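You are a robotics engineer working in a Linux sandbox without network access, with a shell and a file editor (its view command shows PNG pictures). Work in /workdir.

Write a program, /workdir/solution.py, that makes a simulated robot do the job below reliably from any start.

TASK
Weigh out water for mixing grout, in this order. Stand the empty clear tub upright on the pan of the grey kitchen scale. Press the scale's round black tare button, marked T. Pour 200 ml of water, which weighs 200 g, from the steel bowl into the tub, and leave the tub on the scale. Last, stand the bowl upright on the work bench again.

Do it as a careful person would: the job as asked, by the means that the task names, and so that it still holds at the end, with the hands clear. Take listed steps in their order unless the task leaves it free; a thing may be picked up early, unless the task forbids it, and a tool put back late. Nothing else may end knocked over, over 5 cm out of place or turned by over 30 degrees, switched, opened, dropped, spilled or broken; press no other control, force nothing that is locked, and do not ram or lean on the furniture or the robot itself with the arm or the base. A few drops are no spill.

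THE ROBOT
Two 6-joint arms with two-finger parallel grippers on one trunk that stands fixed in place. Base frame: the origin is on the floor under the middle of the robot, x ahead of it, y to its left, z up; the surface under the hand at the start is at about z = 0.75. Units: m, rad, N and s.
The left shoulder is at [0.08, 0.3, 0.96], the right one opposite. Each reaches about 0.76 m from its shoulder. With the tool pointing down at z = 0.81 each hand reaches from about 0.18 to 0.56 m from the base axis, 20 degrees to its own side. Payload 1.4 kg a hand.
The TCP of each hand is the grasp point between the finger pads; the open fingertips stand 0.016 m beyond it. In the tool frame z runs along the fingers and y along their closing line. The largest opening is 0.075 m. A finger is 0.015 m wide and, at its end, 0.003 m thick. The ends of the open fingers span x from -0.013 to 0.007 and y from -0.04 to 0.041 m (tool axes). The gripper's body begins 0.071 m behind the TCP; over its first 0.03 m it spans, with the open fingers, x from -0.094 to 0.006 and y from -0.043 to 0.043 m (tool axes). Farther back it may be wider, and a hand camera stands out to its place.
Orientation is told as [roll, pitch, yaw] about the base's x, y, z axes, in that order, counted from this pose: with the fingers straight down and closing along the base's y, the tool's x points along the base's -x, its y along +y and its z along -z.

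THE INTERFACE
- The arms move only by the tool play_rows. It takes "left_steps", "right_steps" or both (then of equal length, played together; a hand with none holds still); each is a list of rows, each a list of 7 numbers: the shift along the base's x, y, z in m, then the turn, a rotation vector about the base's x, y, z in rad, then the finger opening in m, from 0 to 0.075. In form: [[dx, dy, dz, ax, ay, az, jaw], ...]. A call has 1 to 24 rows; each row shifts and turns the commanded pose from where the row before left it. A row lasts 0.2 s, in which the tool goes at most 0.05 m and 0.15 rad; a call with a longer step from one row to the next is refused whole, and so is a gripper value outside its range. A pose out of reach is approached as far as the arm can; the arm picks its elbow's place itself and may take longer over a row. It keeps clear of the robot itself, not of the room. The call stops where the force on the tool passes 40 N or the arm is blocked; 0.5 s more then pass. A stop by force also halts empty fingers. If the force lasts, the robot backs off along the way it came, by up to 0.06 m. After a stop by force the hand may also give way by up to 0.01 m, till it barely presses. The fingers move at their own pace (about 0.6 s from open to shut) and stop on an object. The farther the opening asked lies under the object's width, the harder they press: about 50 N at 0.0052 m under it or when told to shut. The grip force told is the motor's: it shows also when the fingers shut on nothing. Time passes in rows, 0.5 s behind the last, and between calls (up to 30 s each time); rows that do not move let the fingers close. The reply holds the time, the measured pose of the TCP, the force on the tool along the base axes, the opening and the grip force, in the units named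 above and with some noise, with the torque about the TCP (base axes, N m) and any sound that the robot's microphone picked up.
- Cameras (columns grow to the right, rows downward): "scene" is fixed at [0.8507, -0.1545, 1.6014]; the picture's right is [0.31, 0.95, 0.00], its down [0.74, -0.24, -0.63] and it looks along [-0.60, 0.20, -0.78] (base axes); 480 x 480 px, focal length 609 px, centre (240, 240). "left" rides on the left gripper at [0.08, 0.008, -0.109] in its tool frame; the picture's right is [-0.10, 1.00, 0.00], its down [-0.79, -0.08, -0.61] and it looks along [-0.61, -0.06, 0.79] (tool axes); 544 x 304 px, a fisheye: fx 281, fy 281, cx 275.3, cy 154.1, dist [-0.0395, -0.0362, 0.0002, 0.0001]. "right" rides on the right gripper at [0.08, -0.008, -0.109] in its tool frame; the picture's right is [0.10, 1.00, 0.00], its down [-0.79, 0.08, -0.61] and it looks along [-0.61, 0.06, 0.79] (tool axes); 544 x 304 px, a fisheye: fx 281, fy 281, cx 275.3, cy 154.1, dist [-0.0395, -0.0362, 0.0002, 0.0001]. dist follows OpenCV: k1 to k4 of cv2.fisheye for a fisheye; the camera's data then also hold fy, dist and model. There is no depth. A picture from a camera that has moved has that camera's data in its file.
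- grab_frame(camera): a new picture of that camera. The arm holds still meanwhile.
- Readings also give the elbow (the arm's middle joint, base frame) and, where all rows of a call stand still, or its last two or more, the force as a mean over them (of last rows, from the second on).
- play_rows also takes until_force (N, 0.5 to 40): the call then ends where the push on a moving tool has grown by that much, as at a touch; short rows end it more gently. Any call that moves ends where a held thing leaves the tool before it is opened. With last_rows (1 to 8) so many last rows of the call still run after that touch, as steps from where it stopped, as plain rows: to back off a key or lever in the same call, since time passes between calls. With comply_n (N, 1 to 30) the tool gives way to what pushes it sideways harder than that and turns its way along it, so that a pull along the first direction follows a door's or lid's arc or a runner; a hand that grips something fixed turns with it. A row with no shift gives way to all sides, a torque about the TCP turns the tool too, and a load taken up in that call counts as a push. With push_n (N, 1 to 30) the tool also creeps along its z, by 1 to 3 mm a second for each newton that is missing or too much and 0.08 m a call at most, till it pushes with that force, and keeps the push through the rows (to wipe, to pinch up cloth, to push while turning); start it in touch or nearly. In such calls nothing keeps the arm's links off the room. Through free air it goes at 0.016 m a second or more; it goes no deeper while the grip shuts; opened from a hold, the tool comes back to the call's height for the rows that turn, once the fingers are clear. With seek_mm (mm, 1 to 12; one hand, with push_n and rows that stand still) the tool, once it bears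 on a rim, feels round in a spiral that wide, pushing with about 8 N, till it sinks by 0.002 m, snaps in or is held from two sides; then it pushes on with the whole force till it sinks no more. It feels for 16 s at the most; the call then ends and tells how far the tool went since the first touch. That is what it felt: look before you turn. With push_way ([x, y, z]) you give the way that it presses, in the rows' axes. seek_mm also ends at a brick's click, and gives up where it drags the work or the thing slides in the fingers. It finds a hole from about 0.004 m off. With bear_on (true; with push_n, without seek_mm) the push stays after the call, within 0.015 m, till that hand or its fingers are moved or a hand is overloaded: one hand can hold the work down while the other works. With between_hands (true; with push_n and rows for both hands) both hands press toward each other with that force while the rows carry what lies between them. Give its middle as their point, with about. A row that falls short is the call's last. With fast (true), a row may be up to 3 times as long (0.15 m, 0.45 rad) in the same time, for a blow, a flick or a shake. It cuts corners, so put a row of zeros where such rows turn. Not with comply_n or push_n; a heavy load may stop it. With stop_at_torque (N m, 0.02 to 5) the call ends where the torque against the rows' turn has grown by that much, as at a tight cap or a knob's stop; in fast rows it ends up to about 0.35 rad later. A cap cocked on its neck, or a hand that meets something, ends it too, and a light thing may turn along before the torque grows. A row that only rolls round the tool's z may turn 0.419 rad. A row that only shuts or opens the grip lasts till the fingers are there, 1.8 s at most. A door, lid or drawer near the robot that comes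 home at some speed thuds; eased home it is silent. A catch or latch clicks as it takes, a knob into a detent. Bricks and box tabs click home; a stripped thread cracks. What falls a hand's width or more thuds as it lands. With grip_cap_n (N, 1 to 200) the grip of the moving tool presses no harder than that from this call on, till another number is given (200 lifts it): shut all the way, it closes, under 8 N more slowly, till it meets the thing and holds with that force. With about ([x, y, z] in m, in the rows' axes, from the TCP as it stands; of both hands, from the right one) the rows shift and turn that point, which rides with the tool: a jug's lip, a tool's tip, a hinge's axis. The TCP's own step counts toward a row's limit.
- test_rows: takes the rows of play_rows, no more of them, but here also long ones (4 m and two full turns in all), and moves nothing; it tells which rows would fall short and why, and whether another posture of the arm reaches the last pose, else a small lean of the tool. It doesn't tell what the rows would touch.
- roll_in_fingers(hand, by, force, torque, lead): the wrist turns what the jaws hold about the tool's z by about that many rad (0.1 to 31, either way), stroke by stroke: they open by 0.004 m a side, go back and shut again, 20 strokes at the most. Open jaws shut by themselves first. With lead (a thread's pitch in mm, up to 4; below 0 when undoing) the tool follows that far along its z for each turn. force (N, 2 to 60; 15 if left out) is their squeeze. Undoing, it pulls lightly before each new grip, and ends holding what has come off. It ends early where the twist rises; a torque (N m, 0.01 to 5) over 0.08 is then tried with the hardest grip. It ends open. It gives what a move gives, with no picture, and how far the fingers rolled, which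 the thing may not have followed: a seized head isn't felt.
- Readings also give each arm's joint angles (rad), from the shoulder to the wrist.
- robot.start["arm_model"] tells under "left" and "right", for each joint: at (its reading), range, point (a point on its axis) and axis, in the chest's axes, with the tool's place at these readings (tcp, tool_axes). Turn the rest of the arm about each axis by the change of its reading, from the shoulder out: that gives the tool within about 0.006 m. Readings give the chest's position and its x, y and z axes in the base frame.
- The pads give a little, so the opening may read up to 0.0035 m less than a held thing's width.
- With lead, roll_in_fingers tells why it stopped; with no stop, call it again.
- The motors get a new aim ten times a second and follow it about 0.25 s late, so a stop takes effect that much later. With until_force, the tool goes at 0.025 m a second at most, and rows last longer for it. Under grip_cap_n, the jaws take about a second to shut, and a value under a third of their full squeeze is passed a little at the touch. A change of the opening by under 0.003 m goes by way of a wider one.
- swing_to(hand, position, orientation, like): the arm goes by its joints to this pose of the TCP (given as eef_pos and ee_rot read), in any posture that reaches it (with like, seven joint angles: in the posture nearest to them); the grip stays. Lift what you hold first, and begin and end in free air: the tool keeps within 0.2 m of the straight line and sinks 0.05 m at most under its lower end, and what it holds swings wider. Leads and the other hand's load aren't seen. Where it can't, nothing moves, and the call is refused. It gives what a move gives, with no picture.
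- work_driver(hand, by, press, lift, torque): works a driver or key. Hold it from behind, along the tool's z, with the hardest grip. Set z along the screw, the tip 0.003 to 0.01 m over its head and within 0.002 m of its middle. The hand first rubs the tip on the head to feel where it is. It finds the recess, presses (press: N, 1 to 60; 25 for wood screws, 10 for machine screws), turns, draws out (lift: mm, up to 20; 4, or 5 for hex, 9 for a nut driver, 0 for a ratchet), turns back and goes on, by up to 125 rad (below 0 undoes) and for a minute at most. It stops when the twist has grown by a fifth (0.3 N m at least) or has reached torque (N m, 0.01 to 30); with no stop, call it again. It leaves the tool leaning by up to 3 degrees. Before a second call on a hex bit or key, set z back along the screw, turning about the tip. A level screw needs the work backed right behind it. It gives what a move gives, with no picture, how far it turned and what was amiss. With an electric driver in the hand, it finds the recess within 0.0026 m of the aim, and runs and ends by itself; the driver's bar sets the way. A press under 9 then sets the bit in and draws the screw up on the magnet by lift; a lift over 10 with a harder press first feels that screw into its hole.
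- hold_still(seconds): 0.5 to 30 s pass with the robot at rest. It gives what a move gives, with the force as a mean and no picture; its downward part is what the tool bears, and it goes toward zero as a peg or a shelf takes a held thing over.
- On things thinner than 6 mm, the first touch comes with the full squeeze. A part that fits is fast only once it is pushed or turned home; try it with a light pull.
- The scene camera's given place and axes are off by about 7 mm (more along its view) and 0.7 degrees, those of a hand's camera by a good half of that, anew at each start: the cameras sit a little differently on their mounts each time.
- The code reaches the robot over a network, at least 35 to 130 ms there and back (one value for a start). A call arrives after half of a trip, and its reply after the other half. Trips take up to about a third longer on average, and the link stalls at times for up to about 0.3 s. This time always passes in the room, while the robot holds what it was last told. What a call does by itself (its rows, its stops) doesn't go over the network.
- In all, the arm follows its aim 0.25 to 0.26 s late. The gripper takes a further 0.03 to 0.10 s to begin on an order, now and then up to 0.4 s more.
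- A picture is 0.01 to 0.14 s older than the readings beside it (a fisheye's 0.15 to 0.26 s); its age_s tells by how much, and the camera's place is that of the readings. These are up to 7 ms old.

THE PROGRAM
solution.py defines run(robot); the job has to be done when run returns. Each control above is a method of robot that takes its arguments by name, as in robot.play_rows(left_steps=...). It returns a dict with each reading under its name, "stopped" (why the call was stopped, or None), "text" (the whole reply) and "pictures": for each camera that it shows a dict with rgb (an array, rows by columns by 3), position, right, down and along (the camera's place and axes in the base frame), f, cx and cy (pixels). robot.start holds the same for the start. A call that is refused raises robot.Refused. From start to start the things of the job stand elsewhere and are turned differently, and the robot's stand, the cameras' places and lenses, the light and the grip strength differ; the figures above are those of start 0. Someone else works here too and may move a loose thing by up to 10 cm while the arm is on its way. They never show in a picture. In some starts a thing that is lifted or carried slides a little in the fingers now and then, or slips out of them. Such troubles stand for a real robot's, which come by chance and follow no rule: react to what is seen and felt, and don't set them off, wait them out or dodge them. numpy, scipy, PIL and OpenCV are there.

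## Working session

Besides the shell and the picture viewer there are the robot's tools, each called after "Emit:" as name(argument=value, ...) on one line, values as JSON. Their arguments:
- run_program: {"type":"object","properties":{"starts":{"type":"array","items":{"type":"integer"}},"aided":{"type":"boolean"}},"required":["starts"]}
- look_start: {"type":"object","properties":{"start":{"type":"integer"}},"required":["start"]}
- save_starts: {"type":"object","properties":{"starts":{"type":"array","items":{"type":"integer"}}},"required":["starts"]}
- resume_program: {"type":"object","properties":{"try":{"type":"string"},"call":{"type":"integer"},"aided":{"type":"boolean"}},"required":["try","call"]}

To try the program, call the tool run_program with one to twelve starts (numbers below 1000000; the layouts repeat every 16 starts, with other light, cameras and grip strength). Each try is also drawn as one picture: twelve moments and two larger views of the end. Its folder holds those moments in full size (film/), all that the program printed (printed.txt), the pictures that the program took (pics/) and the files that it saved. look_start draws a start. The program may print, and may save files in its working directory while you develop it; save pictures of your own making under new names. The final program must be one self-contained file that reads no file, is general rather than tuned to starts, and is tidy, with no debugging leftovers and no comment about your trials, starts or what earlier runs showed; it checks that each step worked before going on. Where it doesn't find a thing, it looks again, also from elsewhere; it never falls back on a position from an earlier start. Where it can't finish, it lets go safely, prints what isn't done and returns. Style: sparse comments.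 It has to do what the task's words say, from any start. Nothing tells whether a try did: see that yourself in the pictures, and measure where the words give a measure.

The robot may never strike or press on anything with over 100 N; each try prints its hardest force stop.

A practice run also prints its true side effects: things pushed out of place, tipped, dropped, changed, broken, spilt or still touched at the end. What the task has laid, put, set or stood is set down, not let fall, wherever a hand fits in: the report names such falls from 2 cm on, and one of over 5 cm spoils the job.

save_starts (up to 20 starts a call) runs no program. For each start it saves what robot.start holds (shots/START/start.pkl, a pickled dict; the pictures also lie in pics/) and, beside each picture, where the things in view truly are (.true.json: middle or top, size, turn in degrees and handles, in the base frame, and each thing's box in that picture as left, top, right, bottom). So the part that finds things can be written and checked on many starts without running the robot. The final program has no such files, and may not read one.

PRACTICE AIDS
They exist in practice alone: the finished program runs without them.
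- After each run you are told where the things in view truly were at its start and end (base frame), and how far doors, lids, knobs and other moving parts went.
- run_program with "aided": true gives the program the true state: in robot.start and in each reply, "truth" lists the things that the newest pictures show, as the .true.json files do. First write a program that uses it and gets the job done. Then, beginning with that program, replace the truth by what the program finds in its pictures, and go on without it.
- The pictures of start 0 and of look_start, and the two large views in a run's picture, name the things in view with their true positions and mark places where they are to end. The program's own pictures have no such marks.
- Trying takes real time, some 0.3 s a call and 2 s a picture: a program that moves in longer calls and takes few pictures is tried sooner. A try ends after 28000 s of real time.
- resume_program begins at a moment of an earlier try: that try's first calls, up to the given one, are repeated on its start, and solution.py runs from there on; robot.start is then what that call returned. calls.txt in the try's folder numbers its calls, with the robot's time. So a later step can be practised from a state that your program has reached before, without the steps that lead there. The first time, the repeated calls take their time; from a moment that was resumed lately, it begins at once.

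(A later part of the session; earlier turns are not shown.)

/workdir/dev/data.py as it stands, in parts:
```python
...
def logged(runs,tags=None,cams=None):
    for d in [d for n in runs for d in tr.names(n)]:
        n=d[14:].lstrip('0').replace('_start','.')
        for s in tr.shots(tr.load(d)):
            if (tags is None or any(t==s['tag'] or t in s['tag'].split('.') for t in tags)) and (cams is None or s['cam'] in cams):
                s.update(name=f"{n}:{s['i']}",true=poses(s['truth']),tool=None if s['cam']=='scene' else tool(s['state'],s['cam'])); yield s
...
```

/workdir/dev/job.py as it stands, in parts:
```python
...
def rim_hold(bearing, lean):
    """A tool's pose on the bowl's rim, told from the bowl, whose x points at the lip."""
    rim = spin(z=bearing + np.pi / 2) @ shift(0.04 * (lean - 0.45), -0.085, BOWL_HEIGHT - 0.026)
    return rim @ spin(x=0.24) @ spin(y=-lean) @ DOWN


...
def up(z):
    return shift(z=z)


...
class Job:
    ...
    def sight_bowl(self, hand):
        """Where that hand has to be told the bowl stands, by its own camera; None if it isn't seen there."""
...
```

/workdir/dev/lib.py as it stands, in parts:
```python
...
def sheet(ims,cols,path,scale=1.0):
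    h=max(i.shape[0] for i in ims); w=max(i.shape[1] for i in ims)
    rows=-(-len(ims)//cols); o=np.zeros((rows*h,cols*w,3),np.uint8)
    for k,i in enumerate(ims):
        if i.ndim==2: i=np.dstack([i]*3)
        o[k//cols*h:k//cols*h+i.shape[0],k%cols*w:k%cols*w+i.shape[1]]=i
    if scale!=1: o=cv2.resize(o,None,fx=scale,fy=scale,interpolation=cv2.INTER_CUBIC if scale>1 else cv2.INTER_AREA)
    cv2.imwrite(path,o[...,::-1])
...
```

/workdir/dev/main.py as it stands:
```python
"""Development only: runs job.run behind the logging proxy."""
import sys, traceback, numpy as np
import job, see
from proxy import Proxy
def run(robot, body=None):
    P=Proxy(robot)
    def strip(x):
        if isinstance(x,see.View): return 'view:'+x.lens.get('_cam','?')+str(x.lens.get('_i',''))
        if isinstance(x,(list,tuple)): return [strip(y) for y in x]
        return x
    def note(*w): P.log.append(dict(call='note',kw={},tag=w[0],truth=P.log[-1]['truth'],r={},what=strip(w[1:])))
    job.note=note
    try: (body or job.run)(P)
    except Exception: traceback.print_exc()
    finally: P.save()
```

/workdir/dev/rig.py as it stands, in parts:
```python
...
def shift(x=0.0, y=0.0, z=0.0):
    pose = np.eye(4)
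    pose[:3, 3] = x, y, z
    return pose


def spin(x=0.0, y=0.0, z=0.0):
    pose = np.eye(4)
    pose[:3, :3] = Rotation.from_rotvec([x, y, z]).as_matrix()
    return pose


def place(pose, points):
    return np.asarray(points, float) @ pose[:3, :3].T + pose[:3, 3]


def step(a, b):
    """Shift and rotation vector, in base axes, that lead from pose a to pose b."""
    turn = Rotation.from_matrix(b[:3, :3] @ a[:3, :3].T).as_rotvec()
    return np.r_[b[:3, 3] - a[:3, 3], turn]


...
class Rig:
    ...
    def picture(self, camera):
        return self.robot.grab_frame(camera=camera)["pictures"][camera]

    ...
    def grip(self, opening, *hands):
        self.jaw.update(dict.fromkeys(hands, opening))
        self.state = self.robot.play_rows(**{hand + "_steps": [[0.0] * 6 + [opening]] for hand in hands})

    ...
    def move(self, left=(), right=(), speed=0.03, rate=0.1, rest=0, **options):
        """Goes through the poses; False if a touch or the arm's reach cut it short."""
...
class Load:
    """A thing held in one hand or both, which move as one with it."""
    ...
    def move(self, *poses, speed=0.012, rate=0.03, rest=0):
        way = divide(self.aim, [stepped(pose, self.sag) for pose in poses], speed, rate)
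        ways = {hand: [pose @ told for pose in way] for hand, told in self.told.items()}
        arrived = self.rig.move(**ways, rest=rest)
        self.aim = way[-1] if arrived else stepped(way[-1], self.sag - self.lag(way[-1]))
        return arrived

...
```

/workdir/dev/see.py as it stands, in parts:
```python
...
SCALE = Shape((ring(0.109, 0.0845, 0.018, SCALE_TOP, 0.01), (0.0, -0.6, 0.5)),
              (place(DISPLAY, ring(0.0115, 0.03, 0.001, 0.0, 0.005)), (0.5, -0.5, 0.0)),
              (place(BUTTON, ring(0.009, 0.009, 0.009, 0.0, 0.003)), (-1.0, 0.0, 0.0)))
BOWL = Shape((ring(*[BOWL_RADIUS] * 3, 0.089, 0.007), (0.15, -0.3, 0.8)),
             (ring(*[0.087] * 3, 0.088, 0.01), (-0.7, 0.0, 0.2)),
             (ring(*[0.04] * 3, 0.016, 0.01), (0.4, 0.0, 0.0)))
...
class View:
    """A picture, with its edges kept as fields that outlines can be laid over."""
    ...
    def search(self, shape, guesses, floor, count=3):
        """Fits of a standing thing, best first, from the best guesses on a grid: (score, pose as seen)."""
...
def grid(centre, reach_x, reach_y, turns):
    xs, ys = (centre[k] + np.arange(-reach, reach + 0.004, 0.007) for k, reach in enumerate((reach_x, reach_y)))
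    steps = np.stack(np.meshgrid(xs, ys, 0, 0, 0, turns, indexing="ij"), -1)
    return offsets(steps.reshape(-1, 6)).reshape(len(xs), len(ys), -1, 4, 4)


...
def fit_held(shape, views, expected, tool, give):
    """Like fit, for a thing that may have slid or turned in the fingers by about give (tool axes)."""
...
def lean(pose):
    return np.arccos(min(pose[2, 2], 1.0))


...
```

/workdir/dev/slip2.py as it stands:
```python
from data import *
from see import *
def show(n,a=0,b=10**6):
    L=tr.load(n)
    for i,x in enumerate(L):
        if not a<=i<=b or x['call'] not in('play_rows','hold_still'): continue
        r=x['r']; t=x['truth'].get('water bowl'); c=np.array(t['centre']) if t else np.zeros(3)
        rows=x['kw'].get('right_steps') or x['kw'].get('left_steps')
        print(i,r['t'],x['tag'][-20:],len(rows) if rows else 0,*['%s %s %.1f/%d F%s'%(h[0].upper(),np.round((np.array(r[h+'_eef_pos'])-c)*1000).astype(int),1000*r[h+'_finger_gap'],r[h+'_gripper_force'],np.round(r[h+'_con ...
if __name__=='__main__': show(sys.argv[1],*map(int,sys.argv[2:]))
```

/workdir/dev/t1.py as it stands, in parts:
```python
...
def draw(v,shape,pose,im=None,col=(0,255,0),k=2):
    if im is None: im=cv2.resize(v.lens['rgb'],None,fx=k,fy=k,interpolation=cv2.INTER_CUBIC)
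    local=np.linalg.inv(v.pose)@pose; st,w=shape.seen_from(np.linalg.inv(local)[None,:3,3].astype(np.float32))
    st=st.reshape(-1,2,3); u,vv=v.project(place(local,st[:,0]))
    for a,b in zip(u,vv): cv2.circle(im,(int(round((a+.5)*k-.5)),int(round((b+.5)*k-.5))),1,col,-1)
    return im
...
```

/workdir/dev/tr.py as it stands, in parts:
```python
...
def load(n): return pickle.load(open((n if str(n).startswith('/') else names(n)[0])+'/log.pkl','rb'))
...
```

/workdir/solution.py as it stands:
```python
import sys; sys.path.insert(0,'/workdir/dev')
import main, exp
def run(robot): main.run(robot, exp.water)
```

View /workdir/pics/v.png

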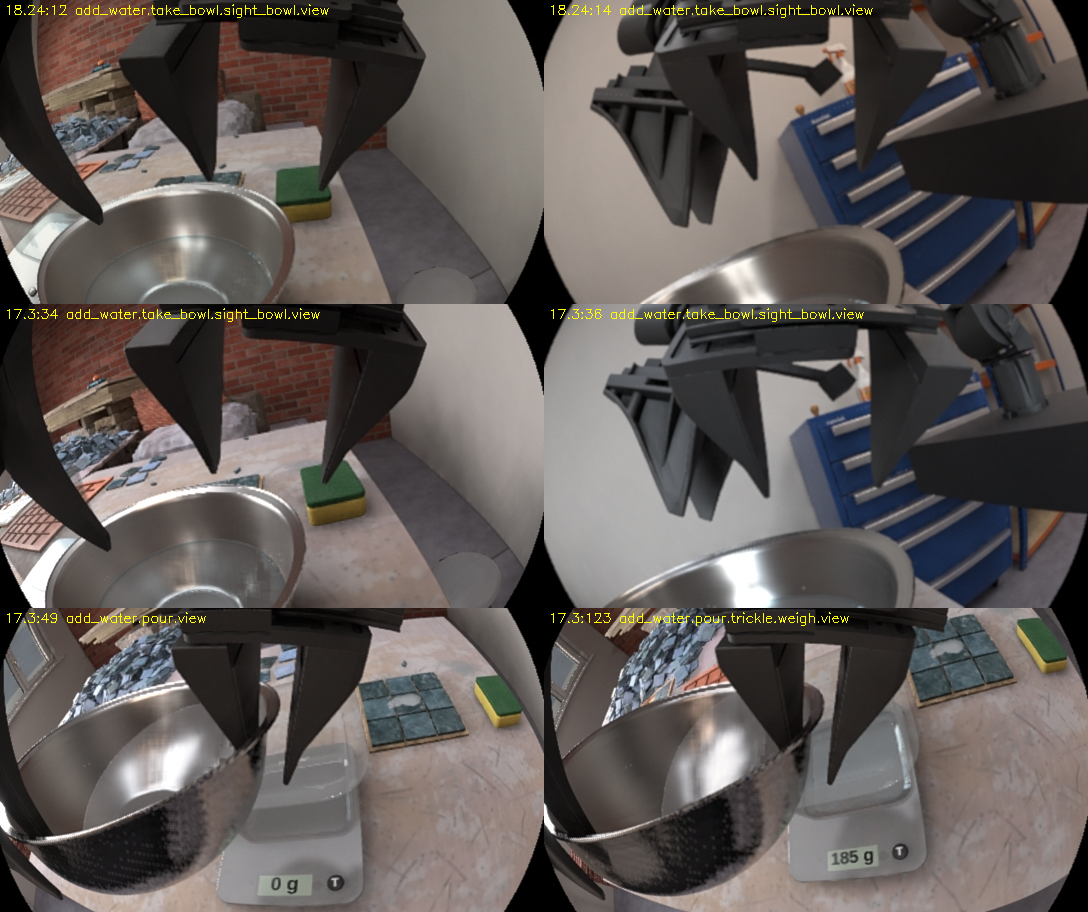

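```bash
cd /workdir/dev; python3 - <<'E'
import cv2,numpy as np
ims=[cv2.imread(f'/workdir/runs/018_start24/film/{n}.png') for n in ('08_121s','09_129s')]
print(ims[0].shape)
cv2.imwrite('/workdir/pics/v.png',np.hstack([cv2.resize(i,None,fx=1.6,fy=1.6,interpolation=cv2.INTER_CUBIC) for i in ims]))
import tr
L=tr.load('18')
for i in (11,16,17,18,19):
    r=L[i]['r']; print(i,*[(r[h+'_eef_pos'],r[h+'_ee_rot'],r[h+'_moment']) for h in ('left','right')], L[i]['truth']['water bowl'])
L=tr.load('17')
for i in (33,38,39,40,41):
    r=L[i]['r']; print(i,*[(r[h+'_eef_pos'],r[h+'_ee_rot'],r[h+'_moment']) for h in ('left','right')], L[i]['truth']['water bowl'])
C=[x for x in L if 'wall' in x]; t=103
for a,b in zip(C,C[1:]):
    tt=b['r'].get('t',t); print(b['call'][:4],b['tag'][-18:],round(tt-t,1),round(b['wall']-a['wall'],1),end=' | '); t=tt
E
```

```text
(400, 640, 3)
11 ([0.285, -0.2718, 0.8902], [0.414, -0.896, -2.012], [0.08, 0.02, 0.08]) ([0.3705, -0.3518, 0.8877], [0.285, -0.536, -0.182], [0.0, 0.03, -0.04]) {'name': 'water bowl', 'centre': [0.367, -0.269, 0.795], 'size': [0.19, 0.187, 0.09], 'yaw': -28.0, 'tilt': 0, 'foot_top_z': [0.75, 0.84]}
16 ([0.2693, -0.2821, 0.8587], [0.4, -0.887, -2.019], [0.06, 0.02, -0.02]) ([0.3656, -0.3451, 0.8676], [0.29, -0.538, -0.18], [0.05, 0.02, 0.02]) {'name': 'water bowl', 'centre': [0.367, -0.269, 0.795], 'size': [0.19, 0.187, 0.09], 'yaw': -28.0, 'tilt': 0, 'foot_top_z': [0.75, 0.84]}
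17 ([0.2718, -0.2876, 0.8175], [0.428, -0.898, -2.037], [0.04, -0.01, -0.03]) ([0.3662, -0.3443, 0.8183], [0.292, -0.536, -0.18], [0.04, 0.08, 0.05]) {'name': 'water bowl', 'centre': [0.367, -0.269, 0.795], 'size': [0.19, 0.187, 0.09], 'yaw': -28.0, 'tilt': 0, 'foot_top_z': [0.75, 0.84]}
18 ([0.2984, -0.2823, 0.823], [0.464, -0.899, -1.963], [-0.21, -0.13, 0.68]) ([0.3654, -0.3675, 0.8136], [0.213, -0.536, -0.232], [0.18, 0.24, -0.43]) {'name': 'water bowl', 'centre': [0.392, -0.288, 0.798], 'size': [0.19, 0.187, 0.09], 'yaw': -48.0, 'tilt': 5, 'foot_top_z': [0.742, 0.853]}
19 ([0.2861, -0.2872, 0.8227], [0.476, -0.901, -2.033], [0.09, 0.03, 0.12]) ([0.3667, -0.3503, 0.815], [0.262, -0.539, -0.187], [-0.03, -0.02, -0.07]) {'name': 'water bowl', 'centre': [0.392, -0.288, 0.795], 'size': [0.19, 0.187, 0.09], 'yaw': -48.0, 'tilt': 0, 'foot_top_z': [0.75, 0.84]}
33 ([0.31, -0.254, 0.8894], [0.405, -0.887, -2.009], [0.11, 0.04, 0.05]) ([0.3972, -0.3303, 0.8853], [0.281, -0.536, -0.18], [-0.04, 0.02, 0.02]) {'name': 'water bowl', 'centre': [0.388, -0.243, 0.795], 'size': [0.19, 0.187, 0.09], 'yaw': 160.0, 'tilt': 0, 'foot_top_z': [0.75, 0.84]}
38 ([0.2917, -0.2571, 0.8712], [0.408, -0.89, -2.025], [0.06, 0.08, -0.07]) ([0.3974, -0.3256, 0.8641], [0.288, -0.538, -0.183], [0.03, 0.01, 0.06]) {'name': 'water bowl', 'centre': [0.388, -0.243, 0.795], 'size': [0.19, 0.187, 0.09], 'yaw': 160.0, 'tilt': 0, 'foot_top_z': [0.75, 0.84]}
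39 ([0.2919, -0.2575, 0.8196], [0.403, -0.887, -2.021], [0.03, 0.02, -0.02]) ([0.3979, -0.3252, 0.8144], [0.29, -0.536, -0.183], [0.03, 0.05, 0.05]) {'name': 'water bowl', 'centre': [0.388, -0.243, 0.795], 'size': [0.19, 0.187, 0.09], 'yaw': 160.0, 'tilt': 0, 'foot_top_z': [0.75, 0.84]}
40 ([0.3051, -0.2533, 0.8206], [0.412, -0.89, -1.99], [0.28, 0.37, -0.15]) ([0.3962, -0.3338, 0.8106], [0.224, -0.539, -0.133], [-0.29, -0.17, 0.34]) {'name': 'water bowl', 'centre': [0.397, -0.248, 0.796], 'size': [0.19, 0.187, 0.09], 'yaw': 152.0, 'tilt': 3, 'foot_top_z': [0.747, 0.846]}
41 ([0.2943, -0.2463, 0.8357], [0.316, -0.873, -1.934], [-0.37, 0.49, -0.28]) ([0.3778, -0.3337, 0.8291], [0.201, -0.47, -0.103], [-0.17, -0.46, 0.58]) {'name': 'water bowl', 'centre': [0.385, -0.247, 0.812], 'size': [0.19, 0.187, 0.09], 'yaw': 147.0, 'tilt': 4, 'foot_top_z': [0.759, 0.865]}
grab look.view 0 0.8 | grab look.view 0 2.0 | grab look.view 0 1.4 | test ake_bowl.bowl_turn 0 29.2 | play owl_near.take_bowl 18.7 3.1 | grab wl.sight_bowl.view 0.0 1.6 | play owl_near.take_bowl 1.9 2.6 | play owl_near.take_bowl 2.0 2.8 | play owl_near.take_bowl 1.2 16.8 | play aw_bowl_near.bring 1.7 36.6 | play aw_bowl_near.bring 2.0 36.9 | play ter.draw_bowl_near 1.4 21.1 | play bowl_near.set_down 0.8 9.8 | play bowl_near.set_down 3.4 24.5 | play bowl_near.set_down 1.8 12.5 | play wl_near.watch.rise 2.2 20.1 | play aw_bowl_near.watch 2.0 2.3 | grab ar.watch.look.view 0.0 1.1 | grab ar.watch.look.view 0.0 1.8 | grab ar.watch.look.view 0.0 1.9 | test ake_bowl.bowl_turn 0.0 7.3 | play dd_water.take_bowl 6.2 2.8 | play dd_water.take_bowl 5.4 7.3 | grab wl.sight_bowl.view 0.0 2.2 | grab wl.sight_bowl.view 0.0 2.0 | play dd_water.take_bowl 2.4 2.9 | play dd_water.take_bowl 2.0 2.5 | play dd_water.take_bowl 1.2 14.8 | play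 add_water.bring 2.2 39.6 | play add_water.bring 2.0 19.6 | play add_water.bring 2.9 6.7 | play add_water.bring 1.2 2.1 | play add_water.bring 5.4 13.5 | play add_water.bring 1.2 4.7 | play add_water.pour.tip 4.0 39.1 | play add_water.pour 1.4 27.3 | grab dd_water.pour.view 0.0 4.1 | grab er.pour.weigh.view 0.0 11.3 | grab trickle.weigh.view 0.0 3.7 | play r.pour.trickle.tip 2.2 15.2 | grab trickle.weigh.view 0.0 3.7 | play r.pour.trickle.tip 1.2 23.5 | grab trickle.weigh.view 0.0 4.8 | play r.pour.trickle.tip 1.2 16.2 | grab trickle.weigh.view 0.0 3.8 | play r.pour.trickle.tip 1.3 16.4 | grab trickle.weigh.view 0.0 3.4 | play r.pour.trickle.tip 1.2 18.9 | grab trickle.weigh.view 0.0 3.6 | play r.pour.trickle.tip 1.2 20.3 | grab trickle.weigh.view 0.0 5.1 | play r.pour.trickle.tip 1.3 40.5 | grab trickle.weigh.view 0.0 6.6 | play r.pour.trickle.tip 1.0 28.7 | grab trickle.weigh.view 0.0 4.0 | play r.pour.trickle.tip 1.1 27.7 | grab trickle.weigh.view 0.0 5.9 | play r.pour.trickle.tip 1.0 33.6 | grab trickle.weigh.view 0.0 6.7 | play r.pour.trickle.tip 1.1 45.6 | grab trickle.weigh.view 0.0 7.4 | play r.pour.trickle.tip 1.0 42.0 | grab trickle.weigh.view 0.0 5.6 | play r.pour.trickle.tip 1.1 42.9 | grab trickle.weigh.view 0.0 7.0 | play r.pour.trickle.tip 1.0 44.6 | grab trickle.weigh.view 0.0 6.7 | play r.pour.trickle.tip 1.0 30.3 | grab trickle.weigh.view 0.0 5.5 | play r.pour.trickle.tip 1.0 31.4 | grab trickle.weigh.view 0.0 4.7 | play r.pour.trickle.tip 1.1 37.0 | grab trickle.weigh.view 0.0 5.4 | play r.pour.trickle.tip 1.0 29.9 | grab trickle.weigh.view 0.0 3.9 | play r.pour.trickle.tip 1.0 33.6 | grab trickle.weigh.view 0.0 4.2 | play add_water.pour.tip 1.2 41.1 | hold add_water.pour 2.6 27.0 | grab er.pour.weigh.view 0.0 3.7 | play add_water.pour.tip 1.7 13.4 | grab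 trickle.weigh.view 0.0 2.7 | play r.pour.trickle.tip 1.2 15.5 | grab trickle.weigh.view 0.0 2.8 | play r.pour.trickle.tip 1.0 9.2 | grab trickle.weigh.view 0.0 2.7 | play r.pour.trickle.tip 1.1 21.2 | grab trickle.weigh.view 0.0 3.2 | play r.pour.trickle.tip 1.0 13.0 | grab trickle.weigh.view 0.0 2.8 | play r.pour.trickle.tip 1.0 12.9 | grab trickle.weigh.view 0.0 2.9 | play add_water.pour.tip 1.4 16.1 | hold add_water.pour 2.6 25.4 | grab er.pour.weigh.view 0.0 4.6 | play add_water.pour.tip 5.7 46.5 | play add_water.pour.tip 0.8 2.7 | play add_water 1.0 2.7 | play add_water 1.4 4.1 | play add_water 5.4 14.4 | play add_water 1.2 4.2 | play add_water 3.0 9.2 | play add_water 1.2 3.6 | play add_water.set_down 1.1 3.4 | play add_water.set_down 3.2 9.5 | play add_water.set_down 1.0 12.3 | play watch.rise 2.2 31.4 | play watch.rise 2.8 5.8 | play watch 2.8 4.5 | grab watch.look.view 0.0 1.1 | grab watch.look.view 0.0 2.2 | grab watch.look.view 0.0 1.8 | 
```

View /workdir/pics/v.png

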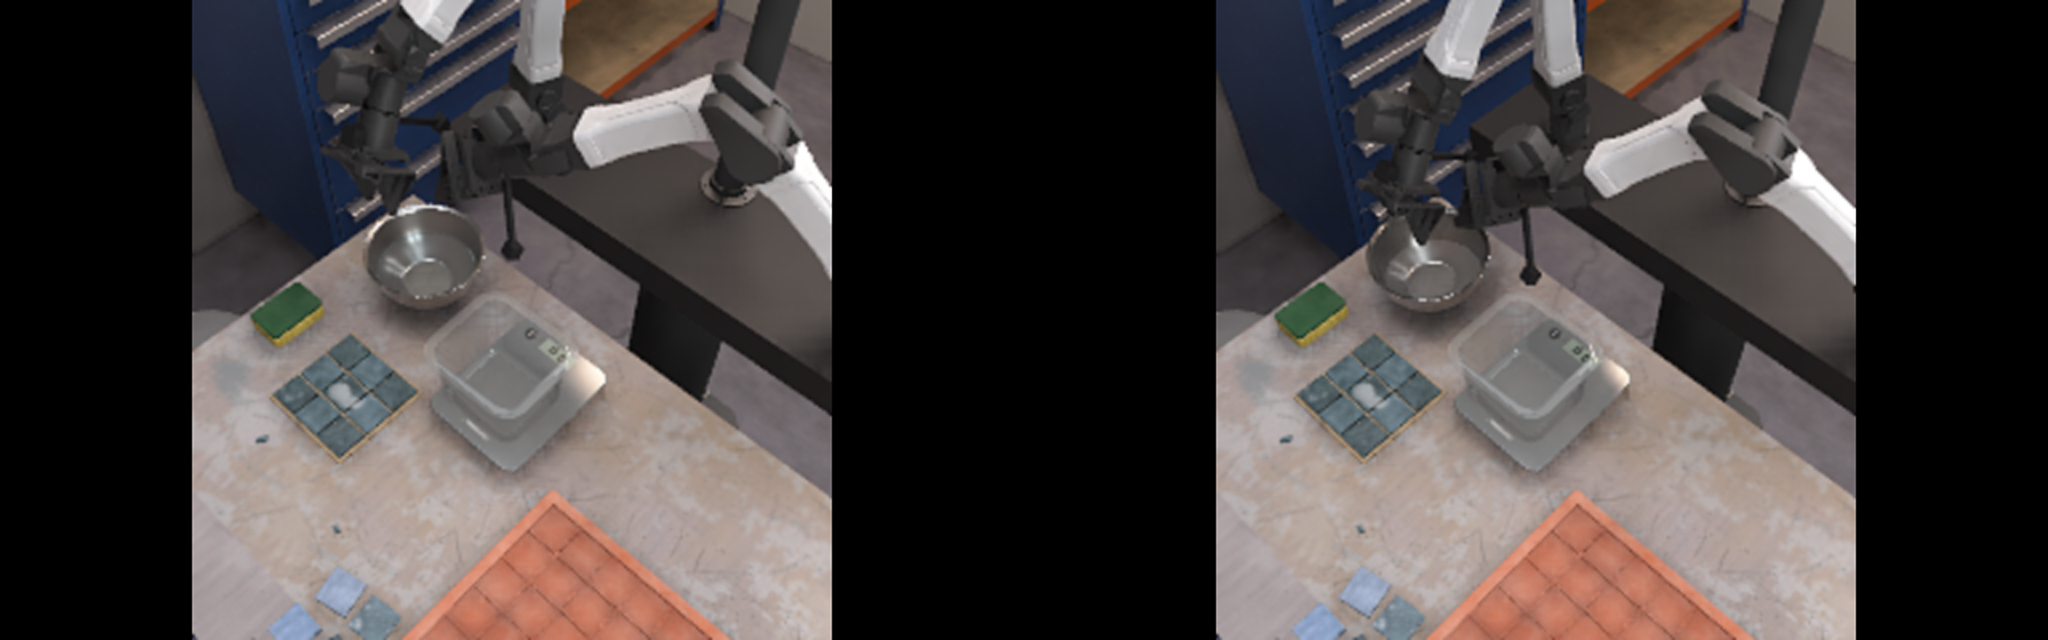

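```bash
cd /workdir/dev; grep -n -i "hold\b.*=\|RIM\b.*=" job_onehand.py | head; cat t1.py | head -30; cat > t33.py <<'E'
from t1 import *
import job, time
ims=[]
for n,ii in (('16',(49,)),('17',(49,71,123))):
    L=tr.load(n)
    S={s['i']:s for s in logged([n],None,['right'])}
    for i in ii:
        i=max(k for k in S if k<=i); s=S[i]; v=View(s['pic'],s['tool'])
        sc,seen=v.search(SCALE,grid((0.42,-0.02),0.05,0.05,np.arange(-0.2,0.21,0.1)),on_bench)[0]
        exp=s['tool']@np.linalg.inv(job.rim_hold(-1.05,0.58 if n=='16' else 0.54))
        t=time.time(); b,p=fit_held(BOWL,[v],exp,s['tool'],(0.012,0.008,0.008,0.1,0.12,0.1)); t=time.time()-t
        E=s['true']['scale']@np.linalg.inv(seen); P=E@p
        print(n,i,round(sc),round(b),'%.1fs'%t,'centre err',np.round((place(P,[0,0,0.045])-s['truth']['water bowl']['centre'])*1000),'axis',np.round(P[:3,2],2),'tilt %.1f'%np.degrees(lean(P)),s['truth']['water bowl']['tilt'],'dir %.2f'%np.arctan2(P[1,2],P[0,2]),'in hand: axis',np.round((np.linalg.inv(exp)@p)[:3,2],2),'hand err',np.round(step(E@s['tool'],s['tool'])*[1000,1000,1000,57,57,57]))
        ims.append(draw(v,BOWL,p,k=1.5)[::-1,::-1])
sheet(ims,2,'/workdir/pics/v.png')
E
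python3 t33.py
```

```text
199:                hold = wall @ spin(x=-0.15) @ spin(y=pitch) @ DOWN
208:            hold, _ = self.tub_grip()
216:                hold, on_pan = self.tub_grip()
217:                rig.move(left=[up(0.07) @ self.tub @ hold, self.tub @ hold], speed=0.012, rest=1)
224:        hold, on_pan = self.reach_tub()
228:            rig.move(left=[lifted @ hold], speed=0.012, rest=1)
229:            rig.trim("left", lifted @ hold, speed=0.012, rest=1)
230:            hold = self.regard("left", TUB, hold, "scene", "right")
231:            rig.move(left=[lifted @ hold, up(0.045) @ self.scale @ on_pan @ hold], speed=0.018, rest=1)
233:            hold = self.regard("left", TUB, hold, "scene", "right")
from data import *
from see import *
import time,itertools
from lib import sheet
def draw(v,shape,pose,im=None,col=(0,255,0),k=2):
    if im is None: im=cv2.resize(v.lens['rgb'],None,fx=k,fy=k,interpolation=cv2.INTER_CUBIC)
    local=np.linalg.inv(v.pose)@pose; st,w=shape.seen_from(np.linalg.inv(local)[None,:3,3].astype(np.float32))
    st=st.reshape(-1,2,3); u,vv=v.project(place(local,st[:,0]))
    for a,b in zip(u,vv): cv2.circle(im,(int(round((a+.5)*k-.5)),int(round((b+.5)*k-.5))),1,col,-1)
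    return im
def err(p,t,mod=2*np.pi):
    return np.r_[(p-t)[:3,3]*1000,np.degrees((heading(p)-heading(t)+mod/2)%mod-mod/2)]
if __name__=='__main__':
  for s in itertools.chain(saved(),logged([10],['survey','survey2','check'])):
    v=View(s['pic'],s['tool']); out=[s['name'],s['cam']]; t0=time.time()
    for key,shape,xs,ys,yaws in(('scale',SCALE,np.arange(0.3,0.65,0.007),np.arange(-0.22,0.15,0.007),np.arange(-0.3,0.31,0.1)),('bowl',BOWL,np.arange(0.2,0.6,0.006),np.arange(-0.55,-0.1,0.006),[0.])):
        fits=sorted([v.fit(shape,g,BENCH) for g in sweep(v,shape,BENCH,xs,ys,yaws,3)],key=lambda f:-f[1])
        p=v.upright(fits[0][0]); e=err(p,s['true'][key]); other=[f[1] for f in fits if np.linalg.norm((f[0]-fits[0][0])[:2,3])>0.03]
        out+=['|',key,np.round(e if key=='scale' else e[:3]).astype(int),round(fits[0][1]),round(max(other+[0]))]
    print(*out,'%.1fs'%(time.time()-t0))
16 49 73 55 0.6s centre err [ 0. 10. -3.] axis [ 0.37 -0.14  0.92] tilt 23.1 23 dir -0.36 in hand: axis [-0.02 -0.06  1.  ] hand err [ 5. -5. -0.  1. -1.  2.]
17 49 109 58 0.6s centre err [-1.  9. -1.] axis [ 0.34 -0.17  0.93] tilt 22.2 21 dir -0.46 in hand: axis [-0.08 -0.13  0.99] hand err [ 5. -3. -0.  1. -1.  2.]
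17 71 102 52 0.5s centre err [ 1. 11. -1.] axis [ 0.46 -0.21  0.87] tilt 30.1 30 dir -0.43 in hand: axis [-0.09 -0.13  0.99] hand err [ 4. -6. -2.  2. -1.  2.]
17 123 101 55 0.6s centre err [ 1. 11. -2.] axis [ 0.55 -0.26  0.79] tilt 37.7 38 dir -0.44 in hand: axis [-0.08 -0.12  0.99] hand err [ 4. -6. -2.  2. -1.  2.]
```

```bash
cd /workdir/dev; sed -n 1,30p job_onehand.py; sed -n '/# The bowl/,/def pour/p' job_onehand.py; python3 rep.py 13 | grep -E "held|==" | cut -c1-200
```

```text
import numpy as np
from rig import *
from see import *
from digits import *

TARGET = 200
SURE_SCALE, SURE_TUB, SURE_BOWL = 70, 55, 55
ANY_TURN = np.arange(0, np.pi, np.pi / 20)
TUB_SLIP = (0.02, 0.008, 0.012, 0.08, 0.2, 0.07)
BOWL_SLIP = (0.01, 0.006, 0.006, 0.1, 0.15, 0.06)

# Tool poses, told from the scale or its button.
RIGHT_WATCH = shift(-0.13, -0.21, 0.28) @ spin(z=0.3) @ spin(y=-0.35) @ DOWN
LEFT_WATCH = shift(-0.09, 0.21, 0.22) @ DOWN
READING_POSES = (shift(-0.1, 0.17, 0.13) @ DOWN, shift(-0.09, 0.18, 0.22) @ DOWN,
                 shift(-0.03, 0.22, 0.13) @ DOWN, shift(-0.15, 0.12, 0.17) @ spin(y=-0.2) @ DOWN)
PRESS = spin(y=-0.48) @ spin(z=2.1) @ DOWN @ shift(z=-0.016)


class Stuck(Exception):
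    """The job can't go on."""


class Upset(Exception):
    """Something has moved or slipped; the job can go on after a fresh look."""


def up(z):
    return shift(z=z)

    # The bowl

    def bowl_grip(self):
        """The bowl's pose, turned so that it is gripped on its right, and the hold there."""
        for turn, pitch in ((0.26, -0.65), (0.6, -0.65), (0.6, -0.4), (0.0, -0.65), (0.9, -0.4)):
            hold = shift(0, -0.087, BOWL_HEIGHT - 0.025) @ spin(x=0.17) @ spin(y=pitch) @ DOWN
            bowl = shift(*self.bowl[:3, 3]) @ spin(z=turn)
            if self.rig.reaches("right", [up(0.12) @ bowl @ hold, up(-0.01) @ bowl @ hold]):
                return bowl, hold
        raise Stuck("the bowl is out of reach")

    def take_bowl(self, views):
        rig = self.rig
        bowl = self.find(BOWL, views, self.bowl, 0.22)
        for _ in range(4):
            self.bowl = bowl if bowl is not None else self.survey(BOWL, self.bowl)
            self.bowl, hold = self.bowl_grip()
            rig.jaw["right"] = 0.065
            looking = self.bowl @ shift(-0.025, -0.087, BOWL_HEIGHT + 0.06) @ spin(x=0.17) @ spin(y=-0.25) @ DOWN
            rig.move(right=[up(0.04) @ looking, looking], rest=1)
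            view = self.view("right")
            score, seen = view.search(BOWL, grid(self.bowl[:2, 3], 0.13, 0.13, [0.0]), on_bench)[0]
            note("find", [view], [[round(score)]], [(score, view.level_with(seen, spin(z=heading(seen))), False)])
            bowl = view.level_with(seen, spin(z=heading(seen))) if score > SURE_BOWL else None
            if bowl is not None and apart(bowl, self.bowl) < 0.03:
                self.bowl[:3, 3] = bowl[:3, 3]
                rig.move(right=[up(0.06) @ self.bowl @ hold], speed=0.02)
                rig.move(right=[self.bowl @ hold], speed=0.01, rest=1)
                rig.grip("right", 0.0)
                if rig.gap("right") > 0.004:
                    return hold
                rig.grip("right", 0.065)
                rig.move(right=[up(0.09) @ self.bowl @ hold], speed=0.02)
        raise Upset("the bowl can't be gripped")

    def bring(self, bowl, hold, speed=0.012):
        """Carries the bowl gently to that pose."""
        rig = self.rig
        rig.move(right=[bowl @ hold], speed=speed, rate=0.03, rest=1)
        if rig.gap("right") < 0.004:
            raise Upset("the bowl slipped out of the fingers")
        rig.trim("right", bowl @ hold, speed=0.006, rate=0.02, rest=1)

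    def pouring(self, tilt):
== 013_start3
26 48.2 carry_tub.regard | scale s 114 r 125 | held ['scene22', 'right23'] 175 err (1 2 2 1°) lean 0 true 1 vs expected [-1  2  1  0 -1  0] gap 0.0137
32 56.9 carry_tub.regard | scale s 75 r 120 | held ['scene28', 'right29'] 120 err (4 4 4 0°) lean 4 true 5 vs expected [ 2 10 -1  2  0 -1] gap 0.0136
75 120.8 regard | scale s 100 | held ['scene73'] 96 err (-7 -7 -12) lean 5 true 2 vs expected [ -5  -8 -17  -5  -1  -3] gap 0.014
  ! 76 125.6 work.add_water.bring ['stopped in row 12 (right hand): the held thing left the tool; the commanded pose is now the measured one']
== 013_start4
26 47.1 carry_tub.regard | scale s 130 r 129 | held ['scene22', 'right23'] 174 err (-9 2 -1 0°) lean 1 true 1 vs expected [ 2  0 -6  1  0  0] gap 0.0138
32 56.4 carry_tub.regard | scale s 123 r 125 | held ['scene28', 'right29'] 155 err (-5 2 0 1°) lean 5 true 6 vs expected [  3  24 -10   4   2   0] gap 0.0138
77 121.8 regard | scale s 123 | held ['scene75'] 117 err (0 3 1) lean 2 true 1 vs expected [ 2  6 -7  1  1 -3] gap 0.0127
87 134.1 regard | scale s 74 | held ['scene85'] 73 err (-5 5 -3) lean 4 true 1 vs expected [-7 -1 -4 -2  3  0] gap 0.0127
191 197.2 regard | scale s 121 | held ['scene189'] 110 err (-2 4 -2) lean 3 true 5 vs expected [ 4  0  2  2 -3  0] gap 0.0126
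== 013_start13
26 47.7 carry_tub.regard | scale s 25 r 126 | held ['right23'] 92 err (-4 4 3 2°) lean 2 true 1 vs expected [-6  5  1  1  2 -1] gap 0.0143
32 55.2 carry_tub.regard | scale s 27 r 118 | held ['right29'] 62 err (2 4 10 0°) lean 4 true 2 vs expected [ 9 -3  6 -2 -4 -1] gap 0.0143
71 110.2 carry_tub.regard | scale s 34 r 121 | held ['right68'] 77 err (11 12 -1 1°) lean 3 true 2 vs expected [ -3  11 -11   2   2  -1] gap 0.0149
77 115.1 carry_tub.regard | scale s 25 r 120 | held ['right74'] 72 err (12 12 -5 2°) lean 0 true 1 vs expected [ 3  2 -3  0  0  1] gap 0.0149
== 013_start24
26 47.6 carry_tub.regard | scale s 125 r 128 | held ['scene22', 'right23'] 136 err (-1 0 1 0°) lean 19 true 21 vs expected [  4  42 -38  19  -3  -5] gap 0.0155
32 56.7 carry_tub.regard | scale s 76 r 120 | held ['scene28', 'right29'] 153 err (-2 0 0 0°) lean 5 true 5 vs expected [ 0  3 -4  3  0 -1] gap 0.0154
75 121.2 regard | scale s 115 | held ['scene73'] 91 err (-2 -3 -2) lean 7 true 6 vs expected [ -1 -12 -11  -6  -1  -2] gap 0.0139
89 146.0 regard | scale s 114 | held ['scene87'] 84 err (0 1 3) lean 3 true 4 vs expected [ 5  3 -1  0 -4 -2] gap 0.0127
124 188.2 regard | scale s 114 | held ['scene122'] 93 err (0 -1 2) lean 5 true 3 vs expected [ 1 -7 -5 -4  0 -1] gap 0.0133
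138 214.2 regard | scale s 114 | held ['scene136'] 77 err (0 0 3) lean 1 true 2 vs expected [ 1  0  0 -1 -1  0] gap 0.0133
173 253.7 regard | scale s 114 | held ['scene171'] 135 err (4 6 11) lean 18 true 18 vs expected [ -5 -22 -36 -20   5  -6] gap 0.0078
205 292.1 regard | scale s 102 | held ['scene203'] 100 err (6 11 14) lean 13 true 13 vs expected [ 15 -11 -25 -13  -7  -8] gap 0.0071
219 319.8 regard | scale s 101 | held ['scene217'] 93 err (6 11 15) lean 6 true 6 vs expected [ 10   1 -10  -2  -6  -4] gap 0.0069
254 362.3 regard | scale s 102 | held ['scene252'] 84 err (5 8 10) lean 4 true 3 vs expected [ 4  5 -6 -3 -1 -1] gap 0.0119
268 389.4 regard | scale s 102 | held ['scene266'] 102 err (7 11 14) lean 12 true 12 vs expected [  7 -18 -22 -12  -4  -6] gap 0.0058
303 429.9 regard | scale s 102 | held ['scene301'] 77 err (3 5 7) lean 3 true 3 vs expected [ 5  4 -4 -3  1 -3] gap 0.0125
317 456.4 regard | scale s 102 | held ['scene315'] 81 err (6 10 12) lean 1 true 2 vs expected [2 4 3 0 1 2] gap 0.0125
```

```bash
cd /workdir/dev; python3 slip2.py 15 | cut -c1-200; python3 slip2.py 16 30 46| cut -c1-200;  python3 slip2.py 17 10 22| cut -c1-200
```

```text
2 121.2  21 L [-85  10 125] 49.9/0 F[-3  7 -2] R [ 23 -87  24] 14.1/57 F[1 1 2] [ 0.357 -0.229  0.795] 0
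3 124.0  11 L [-85   6  30] 49.9/0 F[0 0 2] R [ 23 -87  24] 14.0/57 F[-1  0  3] [ 0.357 -0.229  0.795] 0
7 125.2  1 L [-90   6  28] 14.8/57 F[ 1 -1  2] R [ 22 -87  25] 14.0/57 F[-1  0  4] [ 0.359 -0.228  0.795] 1
8 126.0  1 L [-90   6  27] 15.0/56 F[ 0  0 -2] R [ 21 -87  26] 14.0/56 F[ 0  0 -6] [ 0.357 -0.228  0.796] 2
9 126.7  1 L [-89   9  26] 14.3/56 F[-1  2 -2] R [ 18 -88  26] 14.0/56 F[ 1  0 -8] [ 0.352 -0.23   0.798] 3
10 127.5  1 L [-89   9  26] 13.9/56 F[ 0  0 -4] R [ 18 -88  26] 14.0/56 F[ 0  1 -8] [ 0.352 -0.23   0.807] 3
11 128.3  1 L [-89   9  27] 13.9/57 F[ 1  0 -4] R [ 18 -88  27] 14.0/57 F[  0   0 -10] [ 0.352 -0.23   0.816] 3
12 129.1  1 L [-89   9  26] 13.9/56 F[ 1  0 -4] R [ 18 -88  27] 14.0/57 F[ -2   1 -10] [ 0.351 -0.23   0.826] 3
13 130.0  1 L [-89   9  26] 13.8/56 F[-2  5 -3] R [ 18 -89  27] 14.0/56 F[ 0  2 -8] [ 0.351 -0.23   0.836] 3
14 130.7  1 L [-88   9  27] 13.8/57 F[ 1 -1 -3] R [ 18 -88  27] 14.0/56 F[-1  1 -8] [ 0.351 -0.23   0.844] 3
15 131.5  1 L [-88   9  26] 13.8/57 F[ 0 -2 -4] R [ 18 -89  27] 14.0/56 F[-1  2 -8] [ 0.351 -0.23   0.854] 3
16 132.3  1 L [-89   9  26] 13.8/57 F[ 1 -1 -4] R [ 18 -88  27] 14.0/56 F[-1  1 -8] [ 0.351 -0.23   0.864] 3
17 133.1  1 L [-89   9  26] 13.8/56 F[ 1 -4 -4] R [ 18 -88  27] 14.0/56 F[ -2   1 -10] [ 0.351 -0.23   0.873] 3
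18 133.9  1 L [-90  10  27] 13.8/56 F[ 3 -7 -4] R [ 17 -87  27] 13.8/57 F[ 0  0 -8] [ 0.352 -0.231  0.882] 3
19 134.7  1 L [-88   8  28] 13.8/57 F[ 1  0 -5] R [ 20 -91  35] 15.4/1 F[-3  1 -4] [ 0.349 -0.223  0.887] 4
20 135.4  1 L [-89  11  28] 13.2/56 F[-2  6 -8] R [ 17 -89  40] 8.4/56 F[ 0  0 -4] [ 0.35  -0.222  0.892] 3
21 136.2  1 L [-88  10  28] 13.1/57 F[-2  6 -6] R [ 18 -90  40] 8.4/57 F[ 0  0 -5] [ 0.35  -0.222  0.902] 3
22 137.0  1 L [-89  12  28] 13.1/57 F[-2  7 -8] R [ 17 -89  40] 8.4/57 F[ 0  0 -5] [ 0.351 -0.223  0.912] 3
23 137.8  1 L [-89  12  27] 13.1/56 F[-3  8 -8] R [ 16 -89  40] 8.4/56 F[ 1  0 -4] [ 0.351 -0.223  0.923] 3
24 138.6  1 L [-89  12  28] 13.1/57 F[-2  5 -8] R [ 16 -88  41] 8.3/57 F[-1  0 -4] [ 0.351 -0.223  0.933] 3
25 139.3  1 L [-89  12  28] 13.1/56 F[-4 13 -9] R [ 17 -88  41] 8.3/57 F[-4  0 -6] [ 0.351 -0.223  0.943] 3
29 141.6  0 L [-89  12  27] 13.1/56 F[-2  8 -7] R [ 17 -88  40] 8.3/56 F[-1  1 -4] [ 0.351 -0.223  0.944] 3
30 143.7  0 L [-89  12  27] 13.1/57 F[-2  8 -7] R [ 17 -88  41] 8.3/56 F[-2  1 -4] [ 0.351 -0.223  0.944] 3
31 145.8  0 L [-89  12  27] 13.1/57 F[-2  6 -7] R [ 17 -88  41] 8.3/57 F[-1  1 -5] [ 0.351 -0.223  0.944] 3
32 147.8  7 L [-86  15  28] 13.1/56 F[ 4 -6 -1] R [ 15 -85  44] 8.0/57 F[-6 -1 -7] [ 0.398 -0.181  0.939] 3
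33 149.8  7 L [-89  14  28] 13.1/57 F[-2  8 -8] R [ 15 -86  45] 8.0/56 F[ 2 -1 -1] [ 0.354 -0.225  0.943] 3
34 153.7  17 L [-91   5  29] 13.8/57 F[ 1 -1  6] R [ 24 -85  40] 8.0/56 F[-6 -2 14] [ 0.361 -0.22   0.796] 2
32 138.2 add_water.take_bowl 9 L [-49 426 174] 0.1/44 F[3 0 0] R [  8 -91  91] 54.8/0 F[0 0 2] [ 0.38  -0.236  0.795] 0
33 143.6 add_water.take_bowl 24 L [-80 -14  93] 54.7/0 F[0 0 2] R [  8 -92  91] 54.8/0 F[0 0 2] [ 0.38  -0.236  0.795] 0
38 145.5 add_water.take_bowl 4 L [-94 -13  76] 54.7/0 F[1 0 2] R [  2 -82  76] 54.8/0 F[ 1 -1  2] [ 0.38  -0.236  0.795] 0
39 147.5 add_water.take_bowl 7 L [-94 -13  25] 54.7/0 F[0 1 3] R [  3 -82  26] 54.8/0 F[ 0 -1  3] [ 0.38  -0.236  0.795] 0
40 148.7 add_water.take_bowl 1 L [-92  -5  24] 17.0/56 F[1 3 3] R [ -7 -88  20] 12.5/56 F[-3 -2  2] [ 0.387 -0.241  0.797] 3
41 150.8 add_water.bring 8 L [-89  -1  30] 16.2/56 F[ 0  2 -1] R [ -8 -87  24] 12.8/57 F[ -1  -1 -10] [ 0.374 -0.243  0.813] 2
42 152.6 add_water.bring 6 L [-90  -2  27] 16.1/57 F[ 0  0 -3] R [ -9 -87  25] 12.8/57 F[ 2 -2 -8] [ 0.385 -0.244  0.831] 1
43 155.6 add_water.bring 12 L [-90  -1  28] 16.1/57 F[ 0  2 -4] R [ -8 -87  26] 12.8/56 F[ -3   1 -12] [ 0.389 -0.245  0.957] 1
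44 156.8 add_water.bring 3 L [-91  -2  25] 16.1/57 F[ 2  0 -2] R [ -9 -87  25] 12.8/57 F[ 2 -2 -5] [ 0.39  -0.244  0.967] 2
45 162.2 add_water.bring 24 L [-87 -16  21] 15.8/56 F[ 3 -3  0] R [  7 -88  26] 12.8/56 F[-3 -4 -6] [0.347 0.023 0.969] 3
46 163.2 add_water.bring 2 L [-87 -15  21] 15.8/57 F[ 2 -2 -2] R [  6 -88  26] 12.8/57 F[-3 -3 -6] [0.348 0.023 0.966] 2
10 121.7 _bowl_near.take_bowl 9 L [-25 421 174] 0.0/44 F[ 2  0 -1] R [  3 -93  91] 54.9/0 F[1 0 2] [ 0.357 -0.229  0.795] 0
13 123.6 _bowl_near.take_bowl 4 L [-25 421 174] 0.0/43 F[3 0 0] R [ 12 -82  67] 54.9/0 F[0 0 2] [ 0.357 -0.229  0.795] 0
14 125.6 _bowl_near.take_bowl 7 L [-25 421 174] 0.0/43 F[ 2 -1  0] R [ 12 -81  18] 54.9/0 F[ 0 -2  3] [ 0.357 -0.229  0.795] 0
15 126.8 _bowl_near.take_bowl 1 L [-35 417 172] 0.0/43 F[3 0 0] R [ -4 -87  11] 14.0/57 F[-2  0  3] [ 0.367 -0.225  0.797] 4
16 128.5 draw_bowl_near.bring 6 L [-17 422 170] 0.0/43 F[2 0 0] R [ -3 -86  16] 14.0/57 F[  1   0 -10] [ 0.349 -0.23   0.798] 7
17 130.5 draw_bowl_near.bring 7 L [-30 423 157] 0.0/44 F[ 2 -2  0] R [ -4 -86  16] 14.0/56 F[ 0  0 -9] [ 0.362 -0.231  0.811] 4
18 131.9 water.draw_bowl_near 4 L [-54 439 153] 0.0/43 F[ 2 -1 -1] R [ -4 -87  15] 14.0/57 F[-5  2 -6] [ 0.386 -0.247  0.816] 3
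19 132.7 w_bowl_near.set_down 1 L [-55 439 156] 0.0/43 F[ 2 -1  0] R [ -4 -87  15] 14.0/57 F[-2  1 -3] [ 0.387 -0.247  0.813] 3
20 136.1 w_bowl_near.set_down 14 L [-57 437 172] 0.0/44 F[ 2 -1  0] R [ -4 -87  13] 14.0/57 F[-3  1  6] [ 0.389 -0.245  0.796] 3
21 137.9 w_bowl_near.set_down 1 L [-56 435 173] 0.0/43 F[ 2 -1  0] R [ -3 -89  14] 50.0/0 F[ 0  0 -1] [ 0.388 -0.243  0.795] 0
22 140.1 bowl_near.watch.rise 8 L [-56 435 173] 0.0/44 F[ 2 -1 -1] R [ -3 -85 153] 50.0/0 F[ 0 -1 -5] [ 0.388 -0.243  0.795] 0
```

```bash
cd /workdir/dev; cat >> exp.py <<'E'
def rh(bearing,lean,back,above,roll=0.2):
    return spin(z=bearing+np.pi/2)@shift(0.04*(lean-0.54)-back,-0.086,BOWL_HEIGHT+above)@spin(x=roll)@spin(y=-lean)@DOWN
def looks(robot):
    job=Job(robot); rig=job.rig; rig.jaw={'left':0.06,'right':0.06}
    b=robot.truth['water bowl']['centre']; B=shift(b[0],b[1],0.75)@spin(z=-0.55); job.bowl=B
    P={'left':(-2.72,0.92),'right':(-1.05,0.54)}
    def go(back,above,**k): rig.move(**{h:[B@rh(*P[h],back,above)] for h in HANDS},rest=1,**k)
    for h in ('right','left'): rig.move(**{h:[B@rh(*P[h],0.03,0.12),B@rh(*P[h],0.06,0.05)]},rest=1)
    for c in ('scene','left','right'): rig.picture(c)
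    spots={h:job.sight_bowl(h) for h in HANDS}
    go(0.09,0.06)
    for c in HANDS: rig.picture(c)
    go(0.0,0.03,speed=0.015)
    for c in HANDS: rig.picture(c)
    spots={h:(s if s is not None else B) for h,s in spots.items()}
    rig.move(**{h:[spots[h]@rh(*P[h],0,0.02),spots[h]@rh(*P[h],0,{'left':-0.036,'right':-0.031}[h])] for h in HANDS},speed=0.01,rest=1)
    for c in ('scene','left','right'): rig.picture(c)
    rig.grip(0.0,'right'); rig.grip(0.0,'left')
    for c in HANDS: rig.picture(c)
    load=Load(rig,B,HANDS); load.move(up(0.05)@B,speed=0.008,rest=1)
    for c in ('scene','left','right'): rig.picture(c)
E
cd ..; sed -i 's/exp.water/exp.looks/' solution.py; cat solution.py
```

```text
import sys; sys.path.insert(0,'/workdir/dev')
import main, exp
def run(robot): main.run(robot, exp.looks)
```

Emit:
resume_program(try="013_start24", call=39, aided=true)

```text
start 24: the program ran to its end; ended at 124 s after 25 calls; force stops 0; side effects: water bowl is still touched; picture: runs/019_start24/film.png
truly, at the start (base frame, m): reject tub middle [0.309, 0.18, 0.808], turned 90.0 degrees; kitchen scale pan top [0.438, -0.02, 0.768], turned -90.0 degrees; kitchen scale tare button middle [0.334, -0.075, 0.769], slid to -0.0 (shut 0.0, open 0.002); water bowl middle [0.367, -0.269, 0.795], turned -28.0 degrees; work bench top [0.598, 0.187, 0.75], turned -90.0 degrees; sponge middle [0.565, -0.375, 0.766]; mosaic sample board middle [0.595, -0.205, 0.756], turned -90.0 degrees; marble chip middle [0.515, -0.1, 0.752], turned 120.0 degrees; red cover mould middle [0.668, 0.285, 0.754], turned -90.0 degrees; kitchen scale middle [0.42, -0.02, 0.759], turned -90.0 degrees; marble chip middle [0.725, -0.235, 0.752], turned -20.0 degrees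; marble tile middle [0.637, 0.539, 0.756], turned 97.0 degrees; marble tile middle [0.631, 0.59, 0.756], turned 7.0 degrees; marble tile middle [0.688, 0.545, 0.756], turned 97.0 degrees; marble tile middle [0.625, 0.641, 0.756], turned -83.0 degrees; marble tile middle [0.681, 0.596, 0.756], turned 97.0 degrees
truly, at the end (base frame, m): reject tub middle [0.445, -0.032, 0.826], turned 91.0 degrees; kitchen scale pan top [0.438, -0.02, 0.768], turned -90.0 degrees; kitchen scale tare button middle [0.334, -0.075, 0.769], slid to -0.0 (shut 0.0, open 0.002); water bowl middle [0.365, -0.269, 0.809], turned -43.0 degrees; work bench top [0.598, 0.187, 0.75], turned -90.0 degrees; sponge middle [0.565, -0.375, 0.766]; kitchen scale middle [0.42, -0.02, 0.759], turned -90.0 degrees; mosaic sample board middle [0.595, -0.205, 0.756], turned -90.0 degrees; marble chip middle [0.725, -0.235, 0.752], turned -20.0 degrees
truly, parts that move: kitchen scale tare button slides from 0 (shut) to 2 (open) mm: -0 at the start, -0 to -0 on the way, -0 at the end
```

```bash
cd /workdir/dev; python3 rep.py 19 | cut -c1-200; python3 slip2.py 19 | cut -c1-200; python3 - <<'E'
import tr
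print([(i,x['kw']['camera']) for i,x in enumerate(tr.load('19')) if x['call']=='grab_frame'])
E
```

```text
== 019_start24
7 110.9 sight_bowl | scale | bowl ['left6'] [[59]] 58(-5 -7 -8) at [ 0.367 -0.269] 0
9 110.9 sight_bowl | scale | bowl ['right8'] [[70]] 69(2 12 -9) at [ 0.367 -0.269] 0
{'rest': 54, 'restpic': 28} end 123.7 calls 26 pictures 17
1 105.5  9 L [-38 456 173] 0.0/43 F[ 1 -1 -1] R [-63 -84 100] 60.3/0 F[ 2 -1  1] [ 0.367 -0.269  0.795] 0
2 110.9  24 L [-80  57 103] 59.3/0 F[ 0 -1  2] R [-63 -84 100] 60.3/0 F[3 0 0] [ 0.367 -0.269  0.795] 0
10 113.3 sight_bowl.view 3 L [-76  88 104] 59.3/0 F[ 3 -6 -1] R [-92 -84 108] 60.3/0 F[ 3 -1  0] [ 0.367 -0.269  0.795] 0
13 115.8 sight_bowl.view 8 L [-88   0  82] 59.3/0 F[-2  6  0] R [ -6 -84  80] 60.3/0 F[-3  1  0] [ 0.367 -0.269  0.795] 0
16 118.6 sight_bowl.view 10 L [-91 -11  13] 59.3/0 F[ 0 -1  2] R [  1 -75  13] 60.3/0 F[ 0 -2  2] [ 0.367 -0.269  0.795] 0
20 120.1 sight_bowl.view 1 L [-92 -19  11] 59.3/0 F[2 0 2] R [ -1 -82  13] 15.4/55 F[-3 -3  4] [ 0.37  -0.261  0.796] 2
21 121.3 sight_bowl.view 1 L [-85 -10  12] 20.2/54 F[2 1 3] R [ -8 -80  12] 15.4/54 F[-1 -3  3] [ 0.377 -0.266  0.796] 1
24 123.7 sight_bowl.view 8 L [-88   7  12] 16.9/55 F[ 0  0 -4] R [-19 -81  25] 14.8/54 F[ 0 -1 -8] [ 0.365 -0.269  0.809] 0
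[(3, 'scene'), (4, 'left'), (5, 'right'), (6, 'left'), (8, 'right'), (11, 'left'), (12, 'right'), (14, 'left'), (15, 'right'), (17, 'scene'), (18, 'left'), (19, 'right'), (22, 'left'), (23, 'right'), (25, 'scene'), (26, 'left'), (27, 'right')]
```

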